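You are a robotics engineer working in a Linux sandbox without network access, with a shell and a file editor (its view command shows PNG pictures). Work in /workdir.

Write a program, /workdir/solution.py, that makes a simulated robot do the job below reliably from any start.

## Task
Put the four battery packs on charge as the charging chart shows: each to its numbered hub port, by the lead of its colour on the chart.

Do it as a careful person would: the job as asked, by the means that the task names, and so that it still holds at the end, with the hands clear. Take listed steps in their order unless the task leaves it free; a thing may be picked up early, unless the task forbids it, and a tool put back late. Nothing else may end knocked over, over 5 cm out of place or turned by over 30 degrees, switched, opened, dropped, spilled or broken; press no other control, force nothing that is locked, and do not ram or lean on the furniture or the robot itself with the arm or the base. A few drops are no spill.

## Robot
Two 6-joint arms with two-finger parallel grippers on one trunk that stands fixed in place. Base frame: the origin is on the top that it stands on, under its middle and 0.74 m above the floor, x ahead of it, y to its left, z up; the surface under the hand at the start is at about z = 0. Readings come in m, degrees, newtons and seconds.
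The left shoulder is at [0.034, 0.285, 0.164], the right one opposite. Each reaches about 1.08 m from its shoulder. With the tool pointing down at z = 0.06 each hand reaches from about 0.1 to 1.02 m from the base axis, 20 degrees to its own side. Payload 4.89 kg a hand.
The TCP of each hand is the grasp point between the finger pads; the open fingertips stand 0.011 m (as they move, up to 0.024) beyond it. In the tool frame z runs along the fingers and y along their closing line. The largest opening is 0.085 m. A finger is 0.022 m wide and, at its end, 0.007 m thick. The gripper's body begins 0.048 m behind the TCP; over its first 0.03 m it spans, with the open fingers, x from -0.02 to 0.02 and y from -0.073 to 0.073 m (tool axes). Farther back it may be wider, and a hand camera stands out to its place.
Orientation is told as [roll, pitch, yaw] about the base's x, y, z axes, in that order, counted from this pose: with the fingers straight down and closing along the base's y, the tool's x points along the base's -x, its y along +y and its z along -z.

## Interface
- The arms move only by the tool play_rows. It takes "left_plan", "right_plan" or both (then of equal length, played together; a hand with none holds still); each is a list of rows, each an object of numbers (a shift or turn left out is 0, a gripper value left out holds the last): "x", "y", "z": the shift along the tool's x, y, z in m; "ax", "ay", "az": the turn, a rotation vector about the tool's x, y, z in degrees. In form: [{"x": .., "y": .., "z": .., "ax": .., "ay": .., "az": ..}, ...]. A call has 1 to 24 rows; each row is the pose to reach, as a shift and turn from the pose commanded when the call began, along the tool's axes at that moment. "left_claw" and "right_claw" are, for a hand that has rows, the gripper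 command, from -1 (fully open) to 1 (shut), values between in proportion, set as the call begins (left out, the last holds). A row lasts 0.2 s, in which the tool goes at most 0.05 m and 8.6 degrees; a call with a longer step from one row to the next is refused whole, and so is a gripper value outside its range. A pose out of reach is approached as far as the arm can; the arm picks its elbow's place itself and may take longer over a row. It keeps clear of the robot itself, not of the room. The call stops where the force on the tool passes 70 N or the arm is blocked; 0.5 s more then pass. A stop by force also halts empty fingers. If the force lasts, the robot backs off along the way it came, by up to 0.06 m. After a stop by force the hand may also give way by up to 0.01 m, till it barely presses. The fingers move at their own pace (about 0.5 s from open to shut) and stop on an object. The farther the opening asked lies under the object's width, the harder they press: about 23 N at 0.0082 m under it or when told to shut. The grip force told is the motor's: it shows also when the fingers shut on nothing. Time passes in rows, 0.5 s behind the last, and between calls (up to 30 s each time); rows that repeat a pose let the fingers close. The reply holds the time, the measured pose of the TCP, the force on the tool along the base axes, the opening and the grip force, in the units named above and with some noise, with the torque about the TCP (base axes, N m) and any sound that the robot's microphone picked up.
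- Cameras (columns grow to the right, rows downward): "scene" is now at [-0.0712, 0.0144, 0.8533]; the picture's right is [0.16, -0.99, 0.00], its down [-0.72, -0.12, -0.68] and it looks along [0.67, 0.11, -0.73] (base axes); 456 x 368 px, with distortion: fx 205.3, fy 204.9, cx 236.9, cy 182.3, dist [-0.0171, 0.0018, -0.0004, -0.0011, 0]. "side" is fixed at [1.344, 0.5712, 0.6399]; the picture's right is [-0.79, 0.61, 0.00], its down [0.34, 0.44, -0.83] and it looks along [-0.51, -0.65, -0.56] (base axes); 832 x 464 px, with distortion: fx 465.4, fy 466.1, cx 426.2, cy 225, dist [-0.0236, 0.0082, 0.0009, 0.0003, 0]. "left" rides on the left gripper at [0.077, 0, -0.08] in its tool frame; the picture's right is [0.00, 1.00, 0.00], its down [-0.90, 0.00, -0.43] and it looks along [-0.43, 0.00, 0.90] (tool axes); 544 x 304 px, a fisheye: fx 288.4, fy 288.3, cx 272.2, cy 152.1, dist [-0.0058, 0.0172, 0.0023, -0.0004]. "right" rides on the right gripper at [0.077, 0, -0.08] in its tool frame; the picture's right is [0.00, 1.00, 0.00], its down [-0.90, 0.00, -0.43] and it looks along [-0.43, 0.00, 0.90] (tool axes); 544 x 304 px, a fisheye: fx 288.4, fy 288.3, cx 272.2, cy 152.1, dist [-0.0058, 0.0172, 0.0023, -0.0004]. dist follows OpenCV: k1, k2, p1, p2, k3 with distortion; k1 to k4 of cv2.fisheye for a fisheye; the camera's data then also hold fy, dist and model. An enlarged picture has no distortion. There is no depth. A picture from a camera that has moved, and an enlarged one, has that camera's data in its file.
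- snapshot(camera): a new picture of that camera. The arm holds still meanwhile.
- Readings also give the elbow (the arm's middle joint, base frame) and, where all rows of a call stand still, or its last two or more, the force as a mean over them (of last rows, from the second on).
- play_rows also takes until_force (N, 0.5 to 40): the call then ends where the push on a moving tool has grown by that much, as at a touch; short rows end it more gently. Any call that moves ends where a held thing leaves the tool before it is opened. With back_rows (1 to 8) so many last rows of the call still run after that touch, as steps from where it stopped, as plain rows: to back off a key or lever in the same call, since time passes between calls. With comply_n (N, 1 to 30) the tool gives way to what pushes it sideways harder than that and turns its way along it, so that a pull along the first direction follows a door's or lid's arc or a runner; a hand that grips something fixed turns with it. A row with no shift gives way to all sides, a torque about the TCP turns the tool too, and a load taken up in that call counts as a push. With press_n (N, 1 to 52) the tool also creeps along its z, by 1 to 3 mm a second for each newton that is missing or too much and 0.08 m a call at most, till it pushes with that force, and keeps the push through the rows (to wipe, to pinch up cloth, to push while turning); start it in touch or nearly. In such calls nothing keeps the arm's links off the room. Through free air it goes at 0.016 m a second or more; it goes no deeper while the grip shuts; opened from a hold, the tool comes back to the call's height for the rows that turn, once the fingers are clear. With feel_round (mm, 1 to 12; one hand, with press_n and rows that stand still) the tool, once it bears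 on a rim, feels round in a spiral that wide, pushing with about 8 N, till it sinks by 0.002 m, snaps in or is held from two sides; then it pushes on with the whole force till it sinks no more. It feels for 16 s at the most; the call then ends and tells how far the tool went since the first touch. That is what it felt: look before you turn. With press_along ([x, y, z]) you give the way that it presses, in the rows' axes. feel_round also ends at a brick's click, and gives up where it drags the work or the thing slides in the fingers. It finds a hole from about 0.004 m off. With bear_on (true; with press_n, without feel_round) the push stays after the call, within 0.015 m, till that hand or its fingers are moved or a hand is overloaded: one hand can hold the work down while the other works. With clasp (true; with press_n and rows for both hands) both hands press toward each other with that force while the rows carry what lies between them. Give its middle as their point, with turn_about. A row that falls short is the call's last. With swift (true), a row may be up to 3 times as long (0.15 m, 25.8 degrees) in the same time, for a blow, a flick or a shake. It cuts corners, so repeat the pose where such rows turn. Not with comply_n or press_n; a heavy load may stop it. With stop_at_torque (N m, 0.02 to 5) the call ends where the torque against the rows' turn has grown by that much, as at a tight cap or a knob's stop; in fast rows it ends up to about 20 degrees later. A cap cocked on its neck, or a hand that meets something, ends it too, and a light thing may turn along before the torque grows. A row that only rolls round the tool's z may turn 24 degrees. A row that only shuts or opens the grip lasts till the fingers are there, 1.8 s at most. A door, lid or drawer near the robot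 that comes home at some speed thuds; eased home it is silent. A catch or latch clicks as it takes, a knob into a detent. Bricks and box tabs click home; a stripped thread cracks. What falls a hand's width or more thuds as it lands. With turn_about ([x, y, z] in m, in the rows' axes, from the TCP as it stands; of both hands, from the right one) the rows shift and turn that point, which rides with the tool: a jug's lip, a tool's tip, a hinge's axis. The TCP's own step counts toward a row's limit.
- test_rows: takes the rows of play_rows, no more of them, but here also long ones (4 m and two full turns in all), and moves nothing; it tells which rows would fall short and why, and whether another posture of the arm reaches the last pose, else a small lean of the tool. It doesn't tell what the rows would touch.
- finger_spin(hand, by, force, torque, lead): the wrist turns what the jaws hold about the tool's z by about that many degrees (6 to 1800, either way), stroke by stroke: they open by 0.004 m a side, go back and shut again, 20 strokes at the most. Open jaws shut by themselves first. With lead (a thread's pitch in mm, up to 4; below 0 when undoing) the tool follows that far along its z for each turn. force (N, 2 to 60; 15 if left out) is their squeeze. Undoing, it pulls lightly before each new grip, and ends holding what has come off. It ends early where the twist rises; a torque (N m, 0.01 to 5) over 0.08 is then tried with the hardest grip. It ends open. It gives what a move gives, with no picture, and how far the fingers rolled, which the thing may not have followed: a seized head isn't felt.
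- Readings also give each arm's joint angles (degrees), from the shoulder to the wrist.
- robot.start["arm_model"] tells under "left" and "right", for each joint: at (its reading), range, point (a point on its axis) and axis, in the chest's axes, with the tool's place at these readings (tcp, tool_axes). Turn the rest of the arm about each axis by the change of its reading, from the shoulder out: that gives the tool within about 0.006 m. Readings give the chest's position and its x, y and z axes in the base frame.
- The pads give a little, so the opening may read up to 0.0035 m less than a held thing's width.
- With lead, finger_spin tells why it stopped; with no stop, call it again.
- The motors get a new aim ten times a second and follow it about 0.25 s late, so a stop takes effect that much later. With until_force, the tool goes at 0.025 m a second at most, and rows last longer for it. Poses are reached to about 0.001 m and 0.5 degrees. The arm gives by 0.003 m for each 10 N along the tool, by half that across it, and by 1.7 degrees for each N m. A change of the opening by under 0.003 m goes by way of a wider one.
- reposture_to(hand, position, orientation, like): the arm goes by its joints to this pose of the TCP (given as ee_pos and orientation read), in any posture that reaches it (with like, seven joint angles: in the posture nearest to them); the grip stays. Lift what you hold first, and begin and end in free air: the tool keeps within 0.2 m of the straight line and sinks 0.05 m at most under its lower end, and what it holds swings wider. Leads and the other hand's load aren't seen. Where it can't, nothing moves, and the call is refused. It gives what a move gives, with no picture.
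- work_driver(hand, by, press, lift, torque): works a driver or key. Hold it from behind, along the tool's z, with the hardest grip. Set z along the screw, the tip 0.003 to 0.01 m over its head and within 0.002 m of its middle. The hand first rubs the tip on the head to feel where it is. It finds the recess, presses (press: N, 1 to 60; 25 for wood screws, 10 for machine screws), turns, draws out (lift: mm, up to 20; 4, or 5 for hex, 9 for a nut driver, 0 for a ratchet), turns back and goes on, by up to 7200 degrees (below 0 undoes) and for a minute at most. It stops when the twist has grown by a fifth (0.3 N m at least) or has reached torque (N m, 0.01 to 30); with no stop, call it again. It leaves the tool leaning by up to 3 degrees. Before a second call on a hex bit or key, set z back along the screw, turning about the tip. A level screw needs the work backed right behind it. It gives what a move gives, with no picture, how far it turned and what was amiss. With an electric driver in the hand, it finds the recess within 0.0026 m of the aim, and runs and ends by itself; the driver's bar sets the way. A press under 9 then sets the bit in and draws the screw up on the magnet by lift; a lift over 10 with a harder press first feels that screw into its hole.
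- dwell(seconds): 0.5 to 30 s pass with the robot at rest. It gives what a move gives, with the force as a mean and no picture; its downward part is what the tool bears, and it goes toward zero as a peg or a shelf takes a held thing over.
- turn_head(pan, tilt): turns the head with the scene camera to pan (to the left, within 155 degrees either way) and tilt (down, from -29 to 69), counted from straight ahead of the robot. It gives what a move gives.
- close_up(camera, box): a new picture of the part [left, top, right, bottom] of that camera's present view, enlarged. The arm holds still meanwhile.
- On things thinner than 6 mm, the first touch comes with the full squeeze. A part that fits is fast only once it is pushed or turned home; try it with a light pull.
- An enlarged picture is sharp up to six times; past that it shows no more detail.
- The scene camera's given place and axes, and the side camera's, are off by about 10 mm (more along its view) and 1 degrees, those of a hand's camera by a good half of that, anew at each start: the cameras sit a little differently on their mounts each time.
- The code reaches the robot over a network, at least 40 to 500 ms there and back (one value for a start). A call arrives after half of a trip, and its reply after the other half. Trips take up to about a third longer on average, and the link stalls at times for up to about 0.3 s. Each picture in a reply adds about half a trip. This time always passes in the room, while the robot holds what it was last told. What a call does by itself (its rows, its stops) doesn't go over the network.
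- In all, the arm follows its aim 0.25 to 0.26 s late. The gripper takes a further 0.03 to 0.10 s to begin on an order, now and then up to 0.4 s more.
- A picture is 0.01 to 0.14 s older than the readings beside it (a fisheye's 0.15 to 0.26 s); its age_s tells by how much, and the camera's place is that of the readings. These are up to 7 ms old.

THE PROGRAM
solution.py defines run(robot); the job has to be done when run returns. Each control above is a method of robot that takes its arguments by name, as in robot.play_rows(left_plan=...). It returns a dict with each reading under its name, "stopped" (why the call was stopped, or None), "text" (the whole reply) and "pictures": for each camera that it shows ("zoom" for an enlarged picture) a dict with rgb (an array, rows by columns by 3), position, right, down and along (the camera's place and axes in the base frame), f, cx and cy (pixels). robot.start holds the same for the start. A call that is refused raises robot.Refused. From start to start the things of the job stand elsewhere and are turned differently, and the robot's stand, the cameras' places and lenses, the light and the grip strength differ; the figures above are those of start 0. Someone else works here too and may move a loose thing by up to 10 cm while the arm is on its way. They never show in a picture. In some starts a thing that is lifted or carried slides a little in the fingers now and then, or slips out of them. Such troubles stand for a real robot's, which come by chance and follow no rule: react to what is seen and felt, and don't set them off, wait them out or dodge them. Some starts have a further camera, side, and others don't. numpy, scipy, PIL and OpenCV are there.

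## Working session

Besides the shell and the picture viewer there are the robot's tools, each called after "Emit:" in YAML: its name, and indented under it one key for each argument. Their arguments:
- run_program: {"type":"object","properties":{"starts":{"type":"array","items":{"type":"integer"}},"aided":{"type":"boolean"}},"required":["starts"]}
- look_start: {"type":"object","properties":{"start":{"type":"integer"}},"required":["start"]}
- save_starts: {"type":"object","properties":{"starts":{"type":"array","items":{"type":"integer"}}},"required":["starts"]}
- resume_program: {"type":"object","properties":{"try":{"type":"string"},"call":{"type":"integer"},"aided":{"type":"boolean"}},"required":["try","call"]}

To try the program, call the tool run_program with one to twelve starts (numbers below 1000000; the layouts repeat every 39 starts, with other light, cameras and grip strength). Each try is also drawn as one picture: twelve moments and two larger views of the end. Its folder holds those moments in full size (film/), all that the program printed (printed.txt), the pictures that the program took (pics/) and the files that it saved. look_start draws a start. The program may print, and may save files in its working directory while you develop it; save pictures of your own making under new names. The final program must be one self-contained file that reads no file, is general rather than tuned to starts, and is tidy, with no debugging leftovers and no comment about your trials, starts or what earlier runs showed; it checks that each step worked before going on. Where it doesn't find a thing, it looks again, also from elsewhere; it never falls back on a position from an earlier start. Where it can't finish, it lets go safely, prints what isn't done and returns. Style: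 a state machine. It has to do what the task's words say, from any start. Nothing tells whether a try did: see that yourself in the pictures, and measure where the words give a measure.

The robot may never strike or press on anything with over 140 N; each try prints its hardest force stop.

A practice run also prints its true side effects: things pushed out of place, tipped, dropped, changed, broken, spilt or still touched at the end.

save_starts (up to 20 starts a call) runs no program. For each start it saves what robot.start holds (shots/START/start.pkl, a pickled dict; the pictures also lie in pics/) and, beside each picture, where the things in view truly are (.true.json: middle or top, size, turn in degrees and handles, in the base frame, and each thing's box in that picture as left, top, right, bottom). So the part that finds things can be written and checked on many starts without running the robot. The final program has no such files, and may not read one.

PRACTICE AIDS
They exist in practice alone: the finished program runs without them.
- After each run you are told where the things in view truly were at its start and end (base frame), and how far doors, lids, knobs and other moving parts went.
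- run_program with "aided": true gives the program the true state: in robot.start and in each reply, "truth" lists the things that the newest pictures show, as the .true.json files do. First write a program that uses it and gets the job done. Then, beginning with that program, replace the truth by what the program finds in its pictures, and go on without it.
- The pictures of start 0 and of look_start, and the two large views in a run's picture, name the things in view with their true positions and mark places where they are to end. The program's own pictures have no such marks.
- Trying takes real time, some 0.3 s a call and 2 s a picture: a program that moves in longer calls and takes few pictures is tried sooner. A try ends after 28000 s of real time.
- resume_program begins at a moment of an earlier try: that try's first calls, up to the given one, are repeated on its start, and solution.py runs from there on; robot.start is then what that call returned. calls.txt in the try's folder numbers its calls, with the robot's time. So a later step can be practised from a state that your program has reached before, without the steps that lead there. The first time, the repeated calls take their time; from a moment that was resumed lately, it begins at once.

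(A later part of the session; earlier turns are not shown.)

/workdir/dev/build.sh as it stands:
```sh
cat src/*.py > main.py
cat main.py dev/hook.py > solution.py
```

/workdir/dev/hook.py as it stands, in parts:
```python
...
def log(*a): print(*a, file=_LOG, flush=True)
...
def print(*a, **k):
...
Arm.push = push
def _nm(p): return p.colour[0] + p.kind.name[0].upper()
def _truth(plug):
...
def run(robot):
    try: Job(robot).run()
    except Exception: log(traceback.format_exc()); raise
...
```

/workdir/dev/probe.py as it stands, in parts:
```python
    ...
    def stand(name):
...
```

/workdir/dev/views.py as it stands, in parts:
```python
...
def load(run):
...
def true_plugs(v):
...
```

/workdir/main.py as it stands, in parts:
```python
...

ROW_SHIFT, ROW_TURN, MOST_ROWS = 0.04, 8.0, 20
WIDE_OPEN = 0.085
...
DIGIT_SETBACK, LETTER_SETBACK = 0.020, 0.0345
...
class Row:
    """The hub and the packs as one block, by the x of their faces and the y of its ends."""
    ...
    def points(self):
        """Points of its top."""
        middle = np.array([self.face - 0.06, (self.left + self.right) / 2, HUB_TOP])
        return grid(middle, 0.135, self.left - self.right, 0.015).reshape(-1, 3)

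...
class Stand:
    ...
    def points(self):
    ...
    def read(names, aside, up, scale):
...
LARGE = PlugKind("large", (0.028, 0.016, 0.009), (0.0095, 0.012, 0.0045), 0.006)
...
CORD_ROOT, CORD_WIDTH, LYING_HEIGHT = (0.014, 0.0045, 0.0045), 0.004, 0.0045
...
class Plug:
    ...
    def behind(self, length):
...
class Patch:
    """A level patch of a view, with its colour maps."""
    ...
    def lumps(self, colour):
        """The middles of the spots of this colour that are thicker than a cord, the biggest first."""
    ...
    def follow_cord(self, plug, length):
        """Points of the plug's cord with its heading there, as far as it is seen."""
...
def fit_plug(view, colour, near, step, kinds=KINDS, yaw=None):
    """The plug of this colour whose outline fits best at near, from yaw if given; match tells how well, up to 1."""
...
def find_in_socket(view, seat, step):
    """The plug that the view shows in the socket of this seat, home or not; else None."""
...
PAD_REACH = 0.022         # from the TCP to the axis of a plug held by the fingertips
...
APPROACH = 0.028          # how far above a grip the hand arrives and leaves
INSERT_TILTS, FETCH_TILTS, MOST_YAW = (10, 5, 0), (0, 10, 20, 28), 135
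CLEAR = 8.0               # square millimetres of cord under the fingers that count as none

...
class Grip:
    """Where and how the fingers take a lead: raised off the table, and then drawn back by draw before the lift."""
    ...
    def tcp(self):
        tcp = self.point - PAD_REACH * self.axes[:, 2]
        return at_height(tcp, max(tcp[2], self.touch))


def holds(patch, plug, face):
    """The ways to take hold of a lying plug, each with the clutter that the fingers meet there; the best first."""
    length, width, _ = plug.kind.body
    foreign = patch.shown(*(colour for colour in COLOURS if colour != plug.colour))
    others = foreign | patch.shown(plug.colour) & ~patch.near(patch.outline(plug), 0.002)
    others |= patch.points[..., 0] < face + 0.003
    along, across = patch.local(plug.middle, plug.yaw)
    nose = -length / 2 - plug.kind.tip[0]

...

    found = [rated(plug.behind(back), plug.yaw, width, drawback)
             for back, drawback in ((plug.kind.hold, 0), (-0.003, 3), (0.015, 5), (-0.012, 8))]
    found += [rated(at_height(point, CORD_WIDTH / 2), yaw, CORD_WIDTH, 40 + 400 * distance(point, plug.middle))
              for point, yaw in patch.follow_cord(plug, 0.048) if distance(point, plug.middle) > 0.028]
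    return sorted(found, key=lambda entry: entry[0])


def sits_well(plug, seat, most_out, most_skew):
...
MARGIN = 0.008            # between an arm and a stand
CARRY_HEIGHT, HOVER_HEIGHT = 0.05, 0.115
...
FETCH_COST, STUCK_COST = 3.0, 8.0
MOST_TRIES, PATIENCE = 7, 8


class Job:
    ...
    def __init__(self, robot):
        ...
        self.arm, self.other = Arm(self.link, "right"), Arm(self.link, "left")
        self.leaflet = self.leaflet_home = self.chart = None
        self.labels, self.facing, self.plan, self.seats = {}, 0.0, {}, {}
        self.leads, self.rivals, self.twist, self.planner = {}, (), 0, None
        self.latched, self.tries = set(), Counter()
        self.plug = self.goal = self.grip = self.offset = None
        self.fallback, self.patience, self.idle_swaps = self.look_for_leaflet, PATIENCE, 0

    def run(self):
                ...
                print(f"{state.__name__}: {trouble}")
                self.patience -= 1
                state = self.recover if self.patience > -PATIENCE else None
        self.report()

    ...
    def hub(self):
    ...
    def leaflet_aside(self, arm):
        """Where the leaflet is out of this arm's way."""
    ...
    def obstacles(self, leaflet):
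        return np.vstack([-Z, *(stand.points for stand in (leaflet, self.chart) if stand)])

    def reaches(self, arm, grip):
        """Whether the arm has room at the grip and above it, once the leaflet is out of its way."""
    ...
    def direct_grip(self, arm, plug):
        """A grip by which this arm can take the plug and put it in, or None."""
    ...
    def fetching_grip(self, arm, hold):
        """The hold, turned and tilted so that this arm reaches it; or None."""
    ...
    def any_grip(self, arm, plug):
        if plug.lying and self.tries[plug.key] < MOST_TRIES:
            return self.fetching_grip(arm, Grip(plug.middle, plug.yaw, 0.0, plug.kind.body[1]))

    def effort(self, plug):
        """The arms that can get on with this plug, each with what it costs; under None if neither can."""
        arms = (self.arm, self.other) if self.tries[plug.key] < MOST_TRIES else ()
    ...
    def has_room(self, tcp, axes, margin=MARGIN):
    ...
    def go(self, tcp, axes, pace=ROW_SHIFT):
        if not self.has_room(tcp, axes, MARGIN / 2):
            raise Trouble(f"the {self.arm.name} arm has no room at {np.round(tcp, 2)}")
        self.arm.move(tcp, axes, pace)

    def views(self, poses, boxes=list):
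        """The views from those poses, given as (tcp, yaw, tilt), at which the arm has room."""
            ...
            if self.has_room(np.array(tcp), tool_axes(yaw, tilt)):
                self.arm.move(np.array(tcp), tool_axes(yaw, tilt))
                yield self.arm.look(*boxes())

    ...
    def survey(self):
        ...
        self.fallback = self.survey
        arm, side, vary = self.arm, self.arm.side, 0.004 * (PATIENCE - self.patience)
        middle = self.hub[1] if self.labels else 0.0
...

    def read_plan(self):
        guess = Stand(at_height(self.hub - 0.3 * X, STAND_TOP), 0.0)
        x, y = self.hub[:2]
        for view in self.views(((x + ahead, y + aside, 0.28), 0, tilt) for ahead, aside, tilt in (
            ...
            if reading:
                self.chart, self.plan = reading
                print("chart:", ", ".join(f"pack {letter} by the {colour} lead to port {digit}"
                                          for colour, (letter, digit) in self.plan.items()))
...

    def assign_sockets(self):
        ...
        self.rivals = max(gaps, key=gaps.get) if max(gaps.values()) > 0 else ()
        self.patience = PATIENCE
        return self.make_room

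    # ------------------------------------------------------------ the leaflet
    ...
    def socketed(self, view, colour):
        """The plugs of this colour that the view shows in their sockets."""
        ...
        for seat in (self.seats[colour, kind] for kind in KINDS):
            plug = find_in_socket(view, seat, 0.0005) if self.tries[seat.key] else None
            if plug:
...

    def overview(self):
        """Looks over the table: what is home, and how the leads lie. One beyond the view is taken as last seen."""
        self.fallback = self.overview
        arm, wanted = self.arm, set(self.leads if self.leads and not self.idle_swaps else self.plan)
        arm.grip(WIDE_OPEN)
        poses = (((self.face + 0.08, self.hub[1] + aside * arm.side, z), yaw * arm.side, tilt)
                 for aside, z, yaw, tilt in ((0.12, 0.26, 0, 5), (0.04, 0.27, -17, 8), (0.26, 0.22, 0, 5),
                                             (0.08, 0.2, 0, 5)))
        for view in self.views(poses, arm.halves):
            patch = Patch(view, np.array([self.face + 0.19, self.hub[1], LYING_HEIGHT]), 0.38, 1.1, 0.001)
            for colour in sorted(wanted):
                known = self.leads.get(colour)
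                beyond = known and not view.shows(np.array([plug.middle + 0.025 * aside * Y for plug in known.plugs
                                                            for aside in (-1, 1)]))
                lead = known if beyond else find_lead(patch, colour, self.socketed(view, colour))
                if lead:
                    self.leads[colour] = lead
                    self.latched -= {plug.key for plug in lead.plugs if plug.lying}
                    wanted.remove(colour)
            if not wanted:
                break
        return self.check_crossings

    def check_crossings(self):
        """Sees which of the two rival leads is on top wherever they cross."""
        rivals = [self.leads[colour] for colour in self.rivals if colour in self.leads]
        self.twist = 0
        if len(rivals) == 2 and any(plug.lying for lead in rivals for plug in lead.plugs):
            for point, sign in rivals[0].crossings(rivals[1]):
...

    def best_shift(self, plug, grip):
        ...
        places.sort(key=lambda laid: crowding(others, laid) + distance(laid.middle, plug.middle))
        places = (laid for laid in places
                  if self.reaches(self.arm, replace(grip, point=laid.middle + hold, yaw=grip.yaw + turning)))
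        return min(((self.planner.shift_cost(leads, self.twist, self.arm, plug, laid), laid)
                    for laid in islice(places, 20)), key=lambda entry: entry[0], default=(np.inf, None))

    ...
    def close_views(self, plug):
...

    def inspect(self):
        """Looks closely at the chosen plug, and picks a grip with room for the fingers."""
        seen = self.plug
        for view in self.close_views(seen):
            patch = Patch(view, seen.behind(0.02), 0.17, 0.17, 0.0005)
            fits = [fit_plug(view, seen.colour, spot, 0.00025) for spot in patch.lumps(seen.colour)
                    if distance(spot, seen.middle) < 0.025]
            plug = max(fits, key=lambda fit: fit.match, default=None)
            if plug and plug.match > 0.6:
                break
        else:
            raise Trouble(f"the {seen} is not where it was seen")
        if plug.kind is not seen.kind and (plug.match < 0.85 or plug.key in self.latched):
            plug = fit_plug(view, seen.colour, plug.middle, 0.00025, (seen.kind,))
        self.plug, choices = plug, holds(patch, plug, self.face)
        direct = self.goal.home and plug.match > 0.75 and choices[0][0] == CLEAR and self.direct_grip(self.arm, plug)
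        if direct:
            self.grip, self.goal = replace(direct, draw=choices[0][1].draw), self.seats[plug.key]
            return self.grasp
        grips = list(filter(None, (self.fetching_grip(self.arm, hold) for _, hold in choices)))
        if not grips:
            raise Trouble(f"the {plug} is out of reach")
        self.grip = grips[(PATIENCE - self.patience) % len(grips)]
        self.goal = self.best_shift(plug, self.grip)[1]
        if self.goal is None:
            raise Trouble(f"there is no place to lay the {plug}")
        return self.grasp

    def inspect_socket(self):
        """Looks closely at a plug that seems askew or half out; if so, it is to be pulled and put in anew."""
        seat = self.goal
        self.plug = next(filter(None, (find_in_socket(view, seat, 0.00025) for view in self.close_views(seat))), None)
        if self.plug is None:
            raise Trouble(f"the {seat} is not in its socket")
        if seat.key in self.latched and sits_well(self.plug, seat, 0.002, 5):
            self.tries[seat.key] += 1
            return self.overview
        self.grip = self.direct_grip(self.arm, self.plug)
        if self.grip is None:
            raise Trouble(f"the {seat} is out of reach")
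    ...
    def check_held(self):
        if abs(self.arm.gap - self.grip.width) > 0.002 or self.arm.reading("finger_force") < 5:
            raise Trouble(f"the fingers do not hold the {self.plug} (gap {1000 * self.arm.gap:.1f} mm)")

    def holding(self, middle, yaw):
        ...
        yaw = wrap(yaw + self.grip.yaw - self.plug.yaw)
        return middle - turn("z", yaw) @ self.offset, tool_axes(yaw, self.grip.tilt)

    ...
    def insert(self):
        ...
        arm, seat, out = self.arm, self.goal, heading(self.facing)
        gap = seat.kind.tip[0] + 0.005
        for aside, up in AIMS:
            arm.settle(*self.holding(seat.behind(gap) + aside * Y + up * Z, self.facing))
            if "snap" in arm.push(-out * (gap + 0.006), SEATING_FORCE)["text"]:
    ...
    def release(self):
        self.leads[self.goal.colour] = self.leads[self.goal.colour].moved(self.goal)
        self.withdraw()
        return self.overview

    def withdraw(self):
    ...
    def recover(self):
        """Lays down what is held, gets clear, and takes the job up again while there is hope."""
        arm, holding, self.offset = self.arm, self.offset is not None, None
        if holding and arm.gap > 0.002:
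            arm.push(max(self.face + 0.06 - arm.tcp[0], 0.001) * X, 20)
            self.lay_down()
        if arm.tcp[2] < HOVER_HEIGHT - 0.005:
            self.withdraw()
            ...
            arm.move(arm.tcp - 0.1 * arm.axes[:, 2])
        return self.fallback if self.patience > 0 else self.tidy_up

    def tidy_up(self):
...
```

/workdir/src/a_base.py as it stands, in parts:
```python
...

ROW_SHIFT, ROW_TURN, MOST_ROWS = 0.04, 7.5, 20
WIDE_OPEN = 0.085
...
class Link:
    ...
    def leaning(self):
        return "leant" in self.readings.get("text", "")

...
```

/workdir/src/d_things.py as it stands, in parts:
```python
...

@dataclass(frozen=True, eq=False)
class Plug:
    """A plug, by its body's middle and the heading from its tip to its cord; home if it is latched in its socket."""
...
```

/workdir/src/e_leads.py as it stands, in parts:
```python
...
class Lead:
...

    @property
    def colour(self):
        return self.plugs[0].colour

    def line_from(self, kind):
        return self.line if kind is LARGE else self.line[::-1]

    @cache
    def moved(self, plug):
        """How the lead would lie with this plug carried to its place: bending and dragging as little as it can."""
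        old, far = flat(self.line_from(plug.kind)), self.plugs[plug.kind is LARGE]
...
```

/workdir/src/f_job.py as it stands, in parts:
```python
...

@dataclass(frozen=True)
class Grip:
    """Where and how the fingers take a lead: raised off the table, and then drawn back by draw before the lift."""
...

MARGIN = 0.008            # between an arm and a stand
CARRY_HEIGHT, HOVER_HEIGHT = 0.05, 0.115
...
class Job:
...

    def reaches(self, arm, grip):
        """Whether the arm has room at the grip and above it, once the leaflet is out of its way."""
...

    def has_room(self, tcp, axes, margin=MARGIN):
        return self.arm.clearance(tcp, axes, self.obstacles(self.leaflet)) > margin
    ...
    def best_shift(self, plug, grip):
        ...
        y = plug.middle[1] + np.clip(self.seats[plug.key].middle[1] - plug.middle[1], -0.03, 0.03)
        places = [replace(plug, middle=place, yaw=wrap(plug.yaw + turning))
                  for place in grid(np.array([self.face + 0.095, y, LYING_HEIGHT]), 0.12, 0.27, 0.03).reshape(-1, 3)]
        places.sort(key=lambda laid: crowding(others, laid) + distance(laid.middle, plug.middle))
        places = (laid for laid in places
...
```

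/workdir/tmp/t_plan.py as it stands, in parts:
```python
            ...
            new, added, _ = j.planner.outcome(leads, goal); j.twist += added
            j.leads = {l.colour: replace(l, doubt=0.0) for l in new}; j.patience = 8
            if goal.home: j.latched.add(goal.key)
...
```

```bash
cd /workdir; python - <<'E'
def sub(f, a, b):
    s = open(f).read(); assert s.count(a) == 1, (f, a, s.count(a)); open(f, 'w').write(s.replace(a, b))
sub('src/a_base.py', '0.04, 7.5, 20', '0.04, 8.0, 20')
sub('src/a_base.py', 'self.readings.get("text", "")', 'self.readings["text"]')
f = 'src/f_job.py'
sub(f, '''CLEAR = 8.0  ''', '''KNUCKLES = np.array([(x, y, 0.0) for x in (-0.021, 0.011) for y in (-0.04, 0.04)])
CLEAR = 8.0  ''')
sub(f, '''        return at_height(tcp, max(tcp[2], self.touch))


def holds(patch, plug, face):''', '''        return at_height(tcp, max(tcp[2], self.touch))

    def clears(self, row):
        """Whether the fingers' knuckles find room beside the row when their tips are on the table."""
        return row.gap(self.point + KNUCKLES @ turn("z", self.yaw).T).min() > 0.001


def holds(patch, plug, row):''')
sub(f, '''    others |= patch.points[..., 0] < face + 0.003
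''', '''    others |= row.gap(patch.points) < 0.003
''')
sub(f, '''             for back, drawback in ((plug.kind.hold, 0), (-0.003, 3), (0.015, 5), (-0.012, 8))]
''', '''             for back, drawback in ((plug.kind.hold, 0), (-0.003, 3), (0.015, 5), (NOSE_HOLD, 8))]
''')
sub(f, '''patch.follow_cord(plug, 0.048) if distance(point, plug.middle) > 0.028]
    return sorted(found, key=lambda entry: entry[0])
''', '''patch.follow_cord(plug, 0.078) if distance(point, plug.middle) > 0.028]
    return sorted((entry for entry in found if entry[1].clears(row)), key=lambda entry: entry[0])
''')
sub(f, '''INSERT_TILTS,''', '''NOSE_HOLD = -0.012        # the foremost hold, counted back from a plug's middle
INSERT_TILTS,''')
sub(f, '''MOST_TRIES, PATIENCE = 7, 8
''', '''MOST_TRIES, MOST_SETBACKS, MOST_SURVEYS = 9, 20, 6
''')
sub(f, '''        self.leaflet = self.leaflet_home = self.chart = None
''', '''        self.leaflet = self.leaflet_home = self.chart = self.row = None
''')
sub(f, '''        self.latched, self.tries = set(), Counter()
''', '''        self.offered, self.latched, self.tries, self.failures = set(), set(), Counter(), Counter()
''')
sub(f, '''        self.fallback, self.patience, self.idle_swaps = self.look_for_leaflet, PATIENCE, 0
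''', '''        self.fallback, self.trouble, self.setbacks, self.idle_swaps = self.look_for_leaflet, None, 0, 0
''')
sub(f, '''                self.patience -= 1
                state = self.recover if self.patience > -PATIENCE else None
''', '''                self.trouble, self.setbacks = trouble, self.setbacks + 1
                state = self.recover if self.setbacks < MOST_SETBACKS + MOST_SURVEYS else None
''')
sub(f, '''    @property
    def face(self):
        """The x of the hub's face."""
        return self.hub[0] + DIGIT_SETBACK

''', '')
sub(f, '''        return np.vstack([-Z, *(stand.points for stand in (leaflet, self.chart) if stand)])
''', '''        return np.vstack([-Z, *(thing.points for thing in (leaflet, self.chart, self.row) if thing)])
''')
sub(f, '''        if plug.lying and self.tries[plug.key] < MOST_TRIES:
            return self.fetching_grip(arm, Grip(plug.middle, plug.yaw, 0.0, plug.kind.body[1]))
''', '''        if plug.lying and self.tries[plug.key] < MOST_TRIES:
            grips = (self.fetching_grip(arm, Grip(plug.behind(back), plug.yaw, 0.0, plug.kind.body[1]))
                     for back in (0.0, NOSE_HOLD))
            return next(filter(None, grips), None)
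''')
sub(f, '''        if not self.has_room(tcp, axes, MARGIN / 2):
            raise Trouble(f"the {self.arm.name} arm has no room at {np.round(tcp, 2)}")
        self.arm.move(tcp, axes, pace)
''', '''        """Goes to a pose: straight if the arm has room all the way, else drawn in to the row."""
        arm = self.arm
        if not self.has_room(tcp, axes, MARGIN / 2):
            raise Trouble(f"the {arm.name} arm has no room at {np.round(tcp, 2)}")
        way = ((arm.tcp + share * (tcp - arm.tcp), axes_between(arm.axes, axes, share))
               for share in np.linspace(0.15, 0.85, 6))
        if self.row and not all(self.has_room(*pose, MARGIN / 4) for pose in way):
            height = max(arm.tcp[2], tcp[2], CARRY_HEIGHT + PAD_REACH)
            for place, pose in ((arm.tcp, arm.axes), (tcp, axes)):
                arm.move(np.array([min(place[0], self.row.face + 0.06), place[1], height]), pose, pace)
        arm.move(tcp, axes, pace)
''')
sub(f, '''                self.arm.move(np.array(tcp), tool_axes(yaw, tilt))
''', '''                self.go(np.array(tcp), tool_axes(yaw, tilt))
''')
sub(f, '0.004 * (PATIENCE - self.patience)', '0.004 * self.setbacks')
sub(f, '''    def read_plan(self):
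''', '''    def read_plan(self):
        """Reads the chart, and sees where its stand is."""
''')
sub(f, '''                self.chart, self.plan = reading
''', '''                self.chart, self.plan = reading[0], self.plan or reading[1]
                if self.seats:
                    return self.make_room
''')
sub(f, '''        self.patience = PATIENCE
        return self.make_room
''', '''        sides = [place[1] for place in self.labels.values()]
        self.row, self.setbacks = Row(self.hub[0] + DIGIT_SETBACK, min(sides) - 0.05, max(sides) + 0.05), 0
        return self.make_room
''')
sub(f, 'if self.tries[seat.key] else None', 'if seat.key in self.offered else None')
s = open(f).read()
a = s.index('    def overview(self):'); b = s.index('    def check_crossings(self):')
s = s[:a] + '''    def overview(self):
        """Looks over the table: what is home, and how the leads lie. One beyond the view is taken as last seen."""
        self.fallback = self.overview
        arm, face, unseen = self.arm, self.row.face, set(self.plan)
        wanted = set(self.leads if self.leads and not self.idle_swaps else self.plan)
        arm.grip(WIDE_OPEN)
        poses = [((face + 0.08, self.hub[1] + aside * arm.side, z), yaw * arm.side, tilt)
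                 for aside, z, yaw, tilt in ((0.12, 0.26, 0, 5), (0.04, 0.27, -17, 8), (0.26, 0.22, 0, 5),
                                             (0.08, 0.2, 0, 5))]
        first = self.setbacks % len(poses)
        for number, view in enumerate(self.views(poses[first:] + poses[:first], arm.halves)):
            patch = Patch(view, np.array([face + 0.155, self.hub[1], LYING_HEIGHT]), 0.45, 1.1, 0.001)
            for colour in sorted(unseen):
                lead = self.leads.get(colour)
                if not lead or lead.shows_in(view):
                    latched = [self.seats[key] for key in self.latched if key[0] == colour]
                    lead = find_lead(patch, self.row, colour, self.socketed(view, colour), latched)
                elif lead.doubt and number == 0:
                    continue
                if lead:
                    self.leads[colour] = lead
                    self.latched -= {plug.key for plug in lead.plugs if plug.lying}
                    unseen.remove(colour)
            if not unseen & wanted:
                break
        return self.check_crossings

''' + s[b:]
open(f, 'w').write(s)
sub('src/e_leads.py', '''    @cache
    def moved(self, plug):''', '''    def shows_in(self, view):
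        return view.shows(np.array([plug.middle + aside * Y for plug in self.plugs for aside in (-0.025, 0.025)]))

    @cache
    def moved(self, plug):''')
sub(f, '''        places = (laid for laid in places
                  if self.reaches(self.arm, replace(grip, point=laid.middle + hold, yaw=grip.yaw + turning)))
''', '''        grip = replace(grip, yaw=grip.yaw + turning, tilt=min(grip.tilt, *INSERT_TILTS[:1]))
        places = (laid for laid in places if self.reaches(self.arm, replace(grip, point=laid.middle + hold)))
''')
sub(f, 'tilt=min(grip.tilt, *INSERT_TILTS[:1])', 'tilt=grip.carried_tilt')
sub(f, '''    @property
    def touch(self):''', '''    @property
    def carried_tilt(self):
        return min(self.tilt, max(INSERT_TILTS))

    @property
    def touch(self):''')
sub(f, 'tool_axes(yaw, self.grip.tilt)', 'tool_axes(yaw, self.grip.carried_tilt)')
s = open(f).read()
a = s.index('    def inspect(self):'); b = s.index('    def inspect_socket(self):')
s = s[:a] + '''    def inspect(self):
        """Looks closely at the chosen plug, and picks a grip with room for the fingers."""
        seen, failures = self.plug, self.failures[self.plug.key]
        for view in self.close_views(seen):
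            patch = Patch(view, seen.behind(0.02), 0.17, 0.17, 0.0005)
            spots = [spot for spot in patch.lumps(seen.colour) if distance(spot, seen.middle) < 0.025]
            plug = max((fit_plug(view, seen.colour, spot, 0.00025) for spot in spots or [seen.middle]),
                       key=lambda fit: fit.match)
            if plug.match > (0.6 if failures < 2 else 0.45):
                break
        else:
            raise Trouble(f"the {seen} is not where it was seen")
        if plug.kind is not seen.kind and (plug.match < 0.85 or plug.key in self.latched):
            plug = fit_plug(view, seen.colour, plug.middle, 0.00025, (seen.kind,))
        self.plug, choices = plug, holds(patch, plug, self.row)
        plain = self.goal.home and plug.match > 0.75 and failures < 2 and choices and choices[0][0] == CLEAR
        direct = plain and self.direct_grip(self.arm, plug)
        if direct:
            self.grip, self.goal = replace(direct, draw=choices[0][1].draw), self.seats[plug.key]
            return self.grasp
        grips = list(filter(None, (self.fetching_grip(self.arm, hold) for _, hold in choices)))
        if not grips:
            raise Trouble(f"the fingers find no room at the {plug}")
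        self.grip = grips[failures % len(grips)]
        self.goal = self.best_shift(plug, self.grip)[1]
        if self.goal is None:
            raise Trouble(f"there is no place to lay the {plug}")
        return self.grasp

''' + s[b:]
open(f, 'w').write(s)
sub(f, '''        if abs(self.arm.gap - self.grip.width) > 0.002 or self.arm.reading("finger_force") < 5:
''', '''        """A plug that is to go in must be held squarely; for a shift any hold will do."""
        least, most = (self.grip.width,) * 2 if self.goal.home else (CORD_WIDTH, LARGE.body[1])
        if not least - 0.002 < self.arm.gap < most + 0.002 or self.arm.reading("finger_force") < 5:
''')
sub(f, '''        gap = seat.kind.tip[0] + 0.005
''', '''        gap = seat.kind.tip[0] + 0.005
        self.offered.add(seat.key)
''')
sub(f, '''                self.patience = PATIENCE
''', '''                self.setbacks = 0
''')
sub(f, '''        self.withdraw()
        return self.overview
''', '''        self.failures[self.goal.key], self.plug = 0, None
        self.withdraw()
        return self.overview
''')
sub(f, '''        arm, holding, self.offset = self.arm, self.offset is not None, None
''', '''        arm, holding, self.offset = self.arm, self.offset is not None, None
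        if self.plug:
            self.failures[self.plug.key] += 1
            self.plug = None
''')
sub(f, '''        return self.fallback if self.patience > 0 else self.tidy_up
''', '''        if self.setbacks >= (MOST_SETBACKS if self.seats else MOST_SURVEYS):
            return self.tidy_up
        return self.read_plan if isinstance(self.trouble, Contact) and self.fallback == self.overview else self.fallback
''')
sub(f, '''        self.plug = next(filter(None, (find_in_socket(view, seat, 0.00025) for view in self.close_views(seat))), None)
        if self.plug is None:
            raise Trouble(f"the {seat} is not in its socket")
        if seat.key in self.latched and sits_well(self.plug, seat, 0.002, 5):
            self.tries[seat.key] += 1
            return self.overview
        self.grip = self.direct_grip(self.arm, self.plug)
''', '''        plug = next(filter(None, (find_in_socket(view, seat, 0.00025) for view in self.close_views(seat))), None)
        if plug is None:
            raise Trouble(f"the {seat} is not in its socket")
        if seat.key in self.latched and sits_well(plug, seat, 0.002, 5):
            self.tries[seat.key] += 1
            return self.overview
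        self.plug, self.grip = plug, self.direct_grip(self.arm, plug)
''')
s = open(f).read().replace('self.face', 'self.row.face'); open(f, 'w').write(s)
E
sed -i 's/j.patience = 8/j.setbacks = 0/' tmp/t_plan.py
sh dev/build.sh; awk 'length > 120 {print FILENAME": "FNR}' src/*.py; python -m pyflakes main.py 2>/dev/null; grep -n "patience\|PATIENCE" src/*.py; time python tmp/t_plan.py 9,14,24,38,22
```

```text
src/f_job.py: 367
9 W+0 | yL> bL yS bS yL | gL gS rS | W+0 40s
14 W+1 gL> rS | yS yL bS | bL gL rL gS W+0 61s
14 W-1 rS gL | yS yL bS | bL rL gS W+0 10s
24 W+0 rL> bL> gL gS rL rS | bS yS yL bL W+0 50s
38 W+0 gL bL> bL rL rS gS | bS yL yS W+0 26s
22 W+0 bL> gL rL bL gS rS | yL yS bS W+0 17s
real	3m27.040s
user	5m37.788s
sys	0m0.673s
```

```bash
cd /workdir; export OMP_NUM_THREADS=1 OPENBLAS_NUM_THREADS=1; cat > tmp/t9.py <<'E'
import sys; sys.path.insert(0,'/workdir/tmp'); sys.path.insert(0,'/workdir/dev')
from t_plan import *
j = job(9); p = j.leads['red'].plugs[0]; print(p.middle, p.yaw, j.chart, j.hub)
V = load('016_start9'); k = [k for k in V if 'read_plan' in k][-1]
rd = read_chart(V[k], Stand(at_height(j.hub - .3 * X, STAND_TOP), 0.0))[0]; print(rd)
for chart in (j.chart, rd):
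  for arm in (j.arm, j.other):
    j.chart = chart; ob = j.obstacles(j.leaflet_aside(arm))
    for back in (0, -.012):
        out = []
        for tilt in (10, 20, 28, 35, 42):
            g = Grip(p.behind(back), p.yaw, tilt, .016)
            out.append('%d: %s' % (tilt, [round(1000 * arm.clearance(g.tcp + u * Z, g.axes, ob)) for u in (0, APPROACH)]))
        print(arm.name, back, out)
    print([round(1000 * arm.clearance(np.array([p.middle[0] - back, p.middle[1], z]), tool_axes(0, tilt), ob)) for back, z, tilt in ((0.01, HOVER_HEIGHT, 0), (0.03, HOVER_HEIGHT, 10), (0.06, 0.1, 20), (0.09, 0.1, 25))])
E
python tmp/t9.py; grep -n "rL \[" runs/016_start9/log.txt
```

```text
[ 0.969 -0.292  0.004] -40.0 Stand(top=array([ 0.409, -0.05 ,  0.265]), yaw=0) [ 0.71 -0.05  0.06]
Stand(top=array([ 0.413, -0.028,  0.262]), yaw=np.float64(-1.4559605878249413))
right 0 ['10: [-34, -28]', '20: [-11, -1]', '28: [-2, 10]', '35: [-1, 13]', '42: [-6, 9]']
right -0.012 ['10: [-25, -17]', '20: [-2, 8]', '28: [6, 18]', '35: [6, 20]', '42: [1, 16]']
[-1000, 38, 91, 76]
left 0 ['10: [-1000, -1000]', '20: [-1000, -1000]', '28: [-1000, -1000]', '35: [-1000, -1000]', '42: [-1000, -1000]']
left -0.012 ['10: [-1000, -1000]', '20: [-1000, -1000]', '28: [-1000, -1000]', '35: [-1000, -1000]', '42: [-1000, -1000]']
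[-1000, -1000, -1000, -1000]
right 0 ['10: [-31, -25]', '20: [-8, 2]', '28: [1, 13]', '35: [2, 16]', '42: [-3, 12]']
right -0.012 ['10: [-21, -14]', '20: [1, 11]', '28: [9, 21]', '35: [9, 23]', '42: [4, 19]']
[-1000, 42, 94, 76]
left 0 ['10: [-1000, -1000]', '20: [-1000, -1000]', '28: [-1000, -1000]', '35: [-1000, -1000]', '42: [-1000, -1000]']
left -0.012 ['10: [-1000, -1000]', '20: [-1000, -1000]', '28: [-1000, -1000]', '35: [-1000, -1000]', '42: [-1000, -1000]']
[-1000, -1000, -1000, -1000]
88:      W 0 course 4.6 gSr rLr(3.0) rSr yLl(0.6) ySl W 0 -> inspect rL [ 0.84   -0.3816  0.0045] cpu 8.5
90:      rL [ 0.9692 -0.2919  0.0045] yaw -39.8 m0.88 true [ 0.9696 -0.2925  0.005 ] yaw -40 tilt 90 z [0.0, 0.009] | grip back 0.006 yaw -40 tilt 20 w 0.016 raised 0.001 draw 0.000 shift to [ 0.84   -0.3819  0.0045]
109:      W 0 course 4.6 gSr rLr(3.0) rSr yLl(0.7) ySl W 0 -> inspect rL [ 0.84   -0.3827  0.0045] cpu 8.9
111:      rL [ 0.9691 -0.2923  0.0045] yaw -39.6 m0.88 true [ 0.9696 -0.2925  0.005 ] yaw -40 tilt 90 z [0.0, 0.009] | grip back 0.015 yaw -40 tilt 28 w 0.016 raised 0.001 draw 0.000 shift to [ 0.84   -0.3823  0.0045]
123:      W 0 course 4.6 gSr rLr(3.0) rSr yLl(0.6) ySl W 0 -> inspect rL [ 0.84   -0.3821  0.0045] cpu 12.4
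125:      rL [ 0.9691 -0.292   0.0045] yaw -39.8 m0.88 true [ 0.9696 -0.2925  0.005 ] yaw -40 tilt 90 z [0.0, 0.009] | grip back -0.012 yaw -40 tilt 20 w 0.016 raised 0.001 draw 0.000 shift to [ 0.84   -0.382   0.0045]
163:      rL [ 0.8904 -0.3877  0.0045] yaw -47.2 m0.69 true [ 0.8407 -0.381   0.006 ] yaw -1 tilt 83 z [-0.001, 0.014] | grip back 0.015 yaw -47 tilt 0 w 0.016 raised 0.004 draw 0.014 shift to [ 0.87   -0.3877  0.0045]
178:      rL [ 0.8584 -0.3289  0.0045] yaw -26.6 m0.90 true [ 0.8587 -0.3293  0.005 ] yaw -27 tilt 90 z [0.0, 0.01] | grip back 0.006 yaw -27 tilt 10 w 0.016 raised 0.001 draw 0.017 direct
```

```bash
cd /workdir; export OMP_NUM_THREADS=1 OPENBLAS_NUM_THREADS=1; python - <<'E'
def sub(f, a, b):
    s = open(f).read(); assert s.count(a) == 1, (f, a, s.count(a)); open(f, 'w').write(s.replace(a, b))
f = 'src/f_job.py'
s = open(f).read()
a = s.index('    def reaches(self, arm, grip):'); b = s.index('    def has_room(self')
s = s[:a] + '''    def room(self, arm, grip):
        """The arm's room at the grip and above it, once the leaflet is out of its way."""
        obstacles = self.obstacles(self.leaflet_aside(arm))
        return min(arm.clearance(grip.tcp + up * Z, grip.axes, obstacles) for up in (APPROACH, 0.0))

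    def direct_grip(self, arm, plug):
        """A grip by which this arm can take the plug and put it in, or None."""
        seat = self.seats[plug.key]
        for tilt in INSERT_TILTS if abs(plug.yaw) < MOST_YAW else ():
            grip = Grip(plug.behind(plug.kind.hold), plug.yaw, tilt, plug.kind.body[1])
            entry = replace(grip, point=seat.behind(plug.kind.hold + 0.02), yaw=seat.yaw)
            if self.room(arm, entry) > MARGIN and self.room(arm, grip) > MARGIN:
                return grip

    def fetching_grips(self, arm, holds):
        """The holds that this arm reaches, turned and tilted to suit it; failing that, those it only just reaches."""
        room = cache(lambda grip: self.room(arm, grip))
        choices = [[replace(hold, yaw=yaw, tilt=tilt) for yaw in (wrap(hold.yaw), wrap(hold.yaw + 180))
                    if abs(yaw) < MOST_YAW for tilt in FETCH_TILTS] for hold in holds]
        easy = [next((grip for grip in grips if room(grip) > MARGIN), None) for grips in choices]
        tight = (grip for grips in choices for grip in grips if room(grip) > LEAST_MARGIN)
        return list(filter(None, easy)) or sorted(tight, key=room, reverse=True)

    def any_grip(self, arm, plug):
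        if plug.lying and self.tries[plug.key] < MOST_TRIES:
            holds = [Grip(plug.behind(back), plug.yaw, 0.0, plug.kind.body[1]) for back in (0.0, NOSE_HOLD)]
            return next(iter(self.fetching_grips(arm, holds)), None)

    def effort(self, plug):
        """The arms that can get on with this plug, each with what it costs; under None if neither can."""
        arms = (self.arm, self.other) if self.tries[plug.key] < MOST_TRIES else ()
        fetches = ((arm, self.any_grip(arm, plug)) for arm in arms)
        return ({arm: 0.0 for arm in arms if self.direct_grip(arm, plug)}
                or {arm: FETCH_COST + (self.room(arm, grip) < MARGIN) for arm, grip in fetches if grip}
                or {None: STUCK_COST})

''' + s[b:]
open(f, 'w').write(s)
sub(f, '''@dataclass(frozen=True)
class Grip:''', '''@dataclass(frozen=True, eq=False)
class Grip:''')
sub(f, 'MARGIN = 0.008            # between an arm and a stand', 'MARGIN, LEAST_MARGIN = 0.008, 0.002  # between an arm and a stand')
sub(f, 'self.has_room(tcp, axes, MARGIN / 2)', 'self.has_room(tcp, axes, 0.0)')
sub(f, 'self.has_room(*pose, MARGIN / 4)', 'self.has_room(*pose, LEAST_MARGIN)')
sub(f, 'if self.reaches(self.arm, replace(grip, point=laid.middle + hold)))', 'if self.room(self.arm, replace(grip, point=laid.middle + hold)) > MARGIN)')
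sub(f, '''list(filter(None, (self.fetching_grip(self.arm, hold) for _, hold in choices)))''', '''self.fetching_grips(self.arm, [hold for _, hold in choices])''')
sub(f, '''        places = [replace(plug, middle=place, yaw=wrap(plug.yaw + turning))
                  for place in grid(np.array([self.row.face + 0.095, y, LYING_HEIGHT]), 0.12, 0.27, 0.03).reshape(-1, 3)]
''', '''        area = grid(np.array([self.row.face + 0.095, y, LYING_HEIGHT]), 0.12, 0.27, 0.03)
        places = [replace(plug, middle=place, yaw=wrap(plug.yaw + turning)) for place in area.reshape(-1, 3)]
''')
s = open(f).read().replace('def holds(patch', 'def rate_holds(patch').replace('holds(patch, plug, self.row)', 'rate_holds(patch, plug, self.row)'); open(f, 'w').write(s)
# log the least clearance along every move, and detours
sub('dev/hook.py', '''def _nm(p)''', '''_JOB = []
_move = Arm.move
def move(self, tcp, axes=None, **k):
    j = _JOB[0]; ax = self.axes if axes is None else axes
    if j.row and _STATE[0] not in ('make_room', 'tidy_up') and distance(tcp, self.tcp) > .03:
        c = [self.clearance(self.tcp + s * (tcp - self.tcp), axes_between(self.axes, ax, s), j.obstacles(j.leaflet)) for s in np.linspace(0, 1, 5)]
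        if min(c) < .007: log('      tight', _N[0], self.tcp, tcp, np.round(np.array(c) * 1000))
    return _move(self, tcp, axes, **k)
Arm.move = lambda self, tcp, axes=None, pace=ROW_SHIFT: move(self, tcp, axes, pace=pace)
def _nm(p)''')
sub('dev/hook.py', 'try: Job(robot).run()', 'try: _JOB.append(Job(robot)); _JOB[0].run()')
E
sh dev/build.sh; awk 'length > 120 {print FILENAME": "FNR}' src/*.py; (time python tmp/t_plan.py 9,8,13) 2>&1 | grep -v "^$" & python tmp/t_trace.py 016_start14 016_start38 016_start9; wait
```

```text
016_start38 262_overview red plug off by 0.124
016_start38 293_overview red plug off by 0.124
016_start38 324_overview red plug off by 0.125
287 length [0.14048567 0.45770159 0.47154614 0.47932892 0.48225453] miss>5% 3 time 1.0612100815523793
9 W+0 | yL> bL yS bS yL | gL rL> gS rL rS W+0 73s
8 W+1 bS> gL rL gS bL>(3.0) rS bL | yS yL bS W+0 155s
8 W-1 bS> bL gL rL gS rS | yL bS yS W+0 48s
13 W+0 rS> gL gS rL rS | yL> yS bS yL bL W+0 72s
real	5m50.073s
user	5m32.657s
sys	0m0.484s
```

```bash
cd /workdir; export OMP_NUM_THREADS=1 OPENBLAS_NUM_THREADS=1; cat dev/zoom.py; python - <<'E'
import sys; sys.path.insert(0,'/workdir/dev')
from views import *
from main import *
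np.set_printoptions(precision=3, suppress=True)
V = load('016_start38')
for k in ('232_overview','262_overview','293_overview','324_overview'):
    v = V[k]; T = true_plugs(v); print(k, v.tcp, [(str(p), p.middle) for p in T.values() if p.colour=='red'])
    patch = Patch(v, np.array([.885, -.05, .0045]), .45, 1.1, .001)
    print([ (f.middle, round(f.match,2)) for f in [fit_plug(v,'red',s,.0005) for s in patch.lumps('red')[:10]]])
E
```

```text
"""zoom.py RUN x y rows cols key..: rectified crops"""
from views import *
from main import *
V = load(sys.argv[1]); x, y, r, c = map(float, sys.argv[2:6]); ks = [k for p in sys.argv[6:] for k in V if k.startswith(p)]
import os
mont([V[k].sample(grid(np.array([x, y, .0045]), r, c, float(os.environ.get('STEP', .0005)))) for k in ks], int(os.environ.get('C', 3)), labels=ks)
232_overview [ 0.809 -0.01   0.269] [('large red plug', array([ 0.794, -0.377,  0.005])), ('small red plug', array([ 0.745, -0.491,  0.004]))]
[(array([ 0.744, -0.49 ,  0.004]), np.float64(0.86)), (array([ 0.793, -0.377,  0.005]), np.float64(0.72)), (array([ 0.793, -0.377,  0.004]), np.float64(0.73))]
262_overview [ 0.811 -0.01   0.27 ] [('large red plug', array([ 0.794, -0.377,  0.005])), ('small red plug', array([ 0.745, -0.491,  0.004]))]
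[(array([ 0.745, -0.491,  0.004]), np.float64(0.86)), (array([ 0.794, -0.377,  0.005]), np.float64(0.74)), (array([ 0.793, -0.378,  0.004]), np.float64(0.73))]
293_overview [ 0.81  -0.011  0.27 ] [('large red plug', array([ 0.794, -0.377,  0.005])), ('small red plug', array([ 0.745, -0.491,  0.004]))]
[(array([ 0.745, -0.491,  0.004]), np.float64(0.86)), (array([ 0.794, -0.376,  0.005]), np.float64(0.74)), (array([ 0.793, -0.378,  0.004]), np.float64(0.73))]
324_overview [ 0.81  -0.01   0.271] [('large red plug', array([ 0.794, -0.377,  0.005])), ('small red plug', array([ 0.745, -0.491,  0.004]))]
[(array([ 0.745, -0.491,  0.004]), np.float64(0.86)), (array([ 0.794, -0.377,  0.005]), np.float64(0.72)), (array([ 0.794, -0.378,  0.004]), np.float64(0.73))]
```

View /workdir/tmp/a.png

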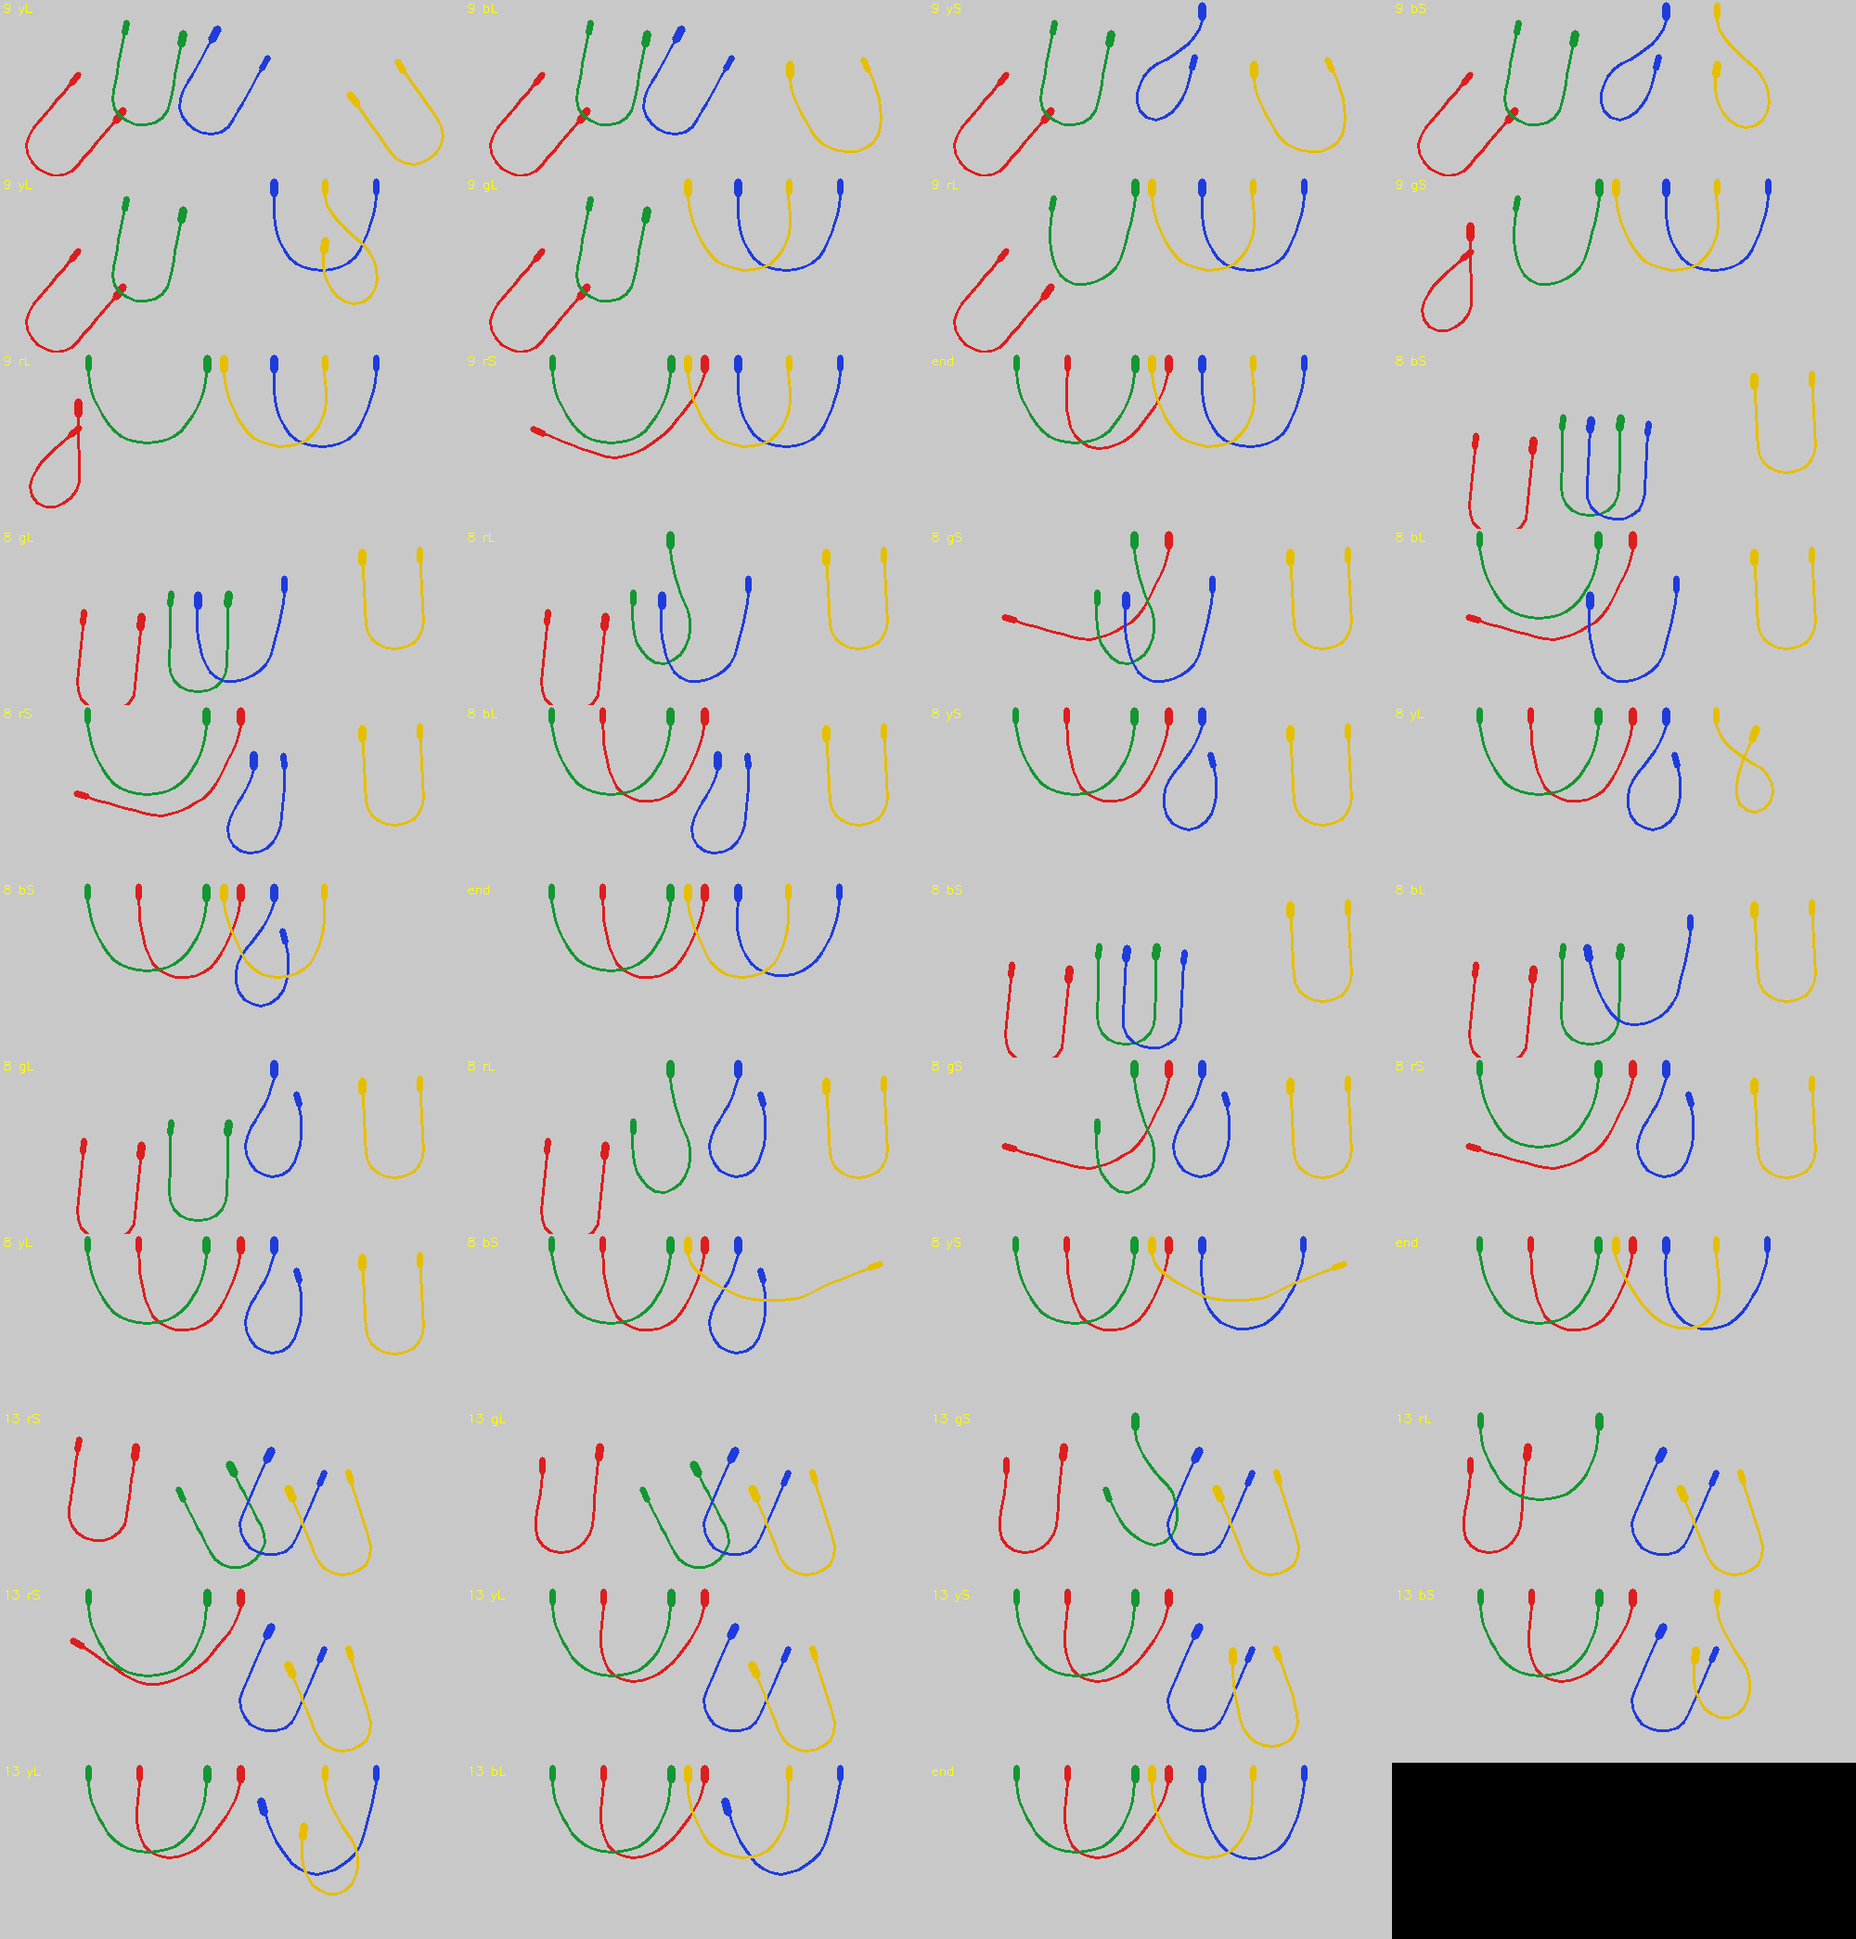

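```bash
cd /workdir
python - <<'E'
import ast; ast.parse(open('/workdir/solution.py').read())
E
```

```text
(no output)
```

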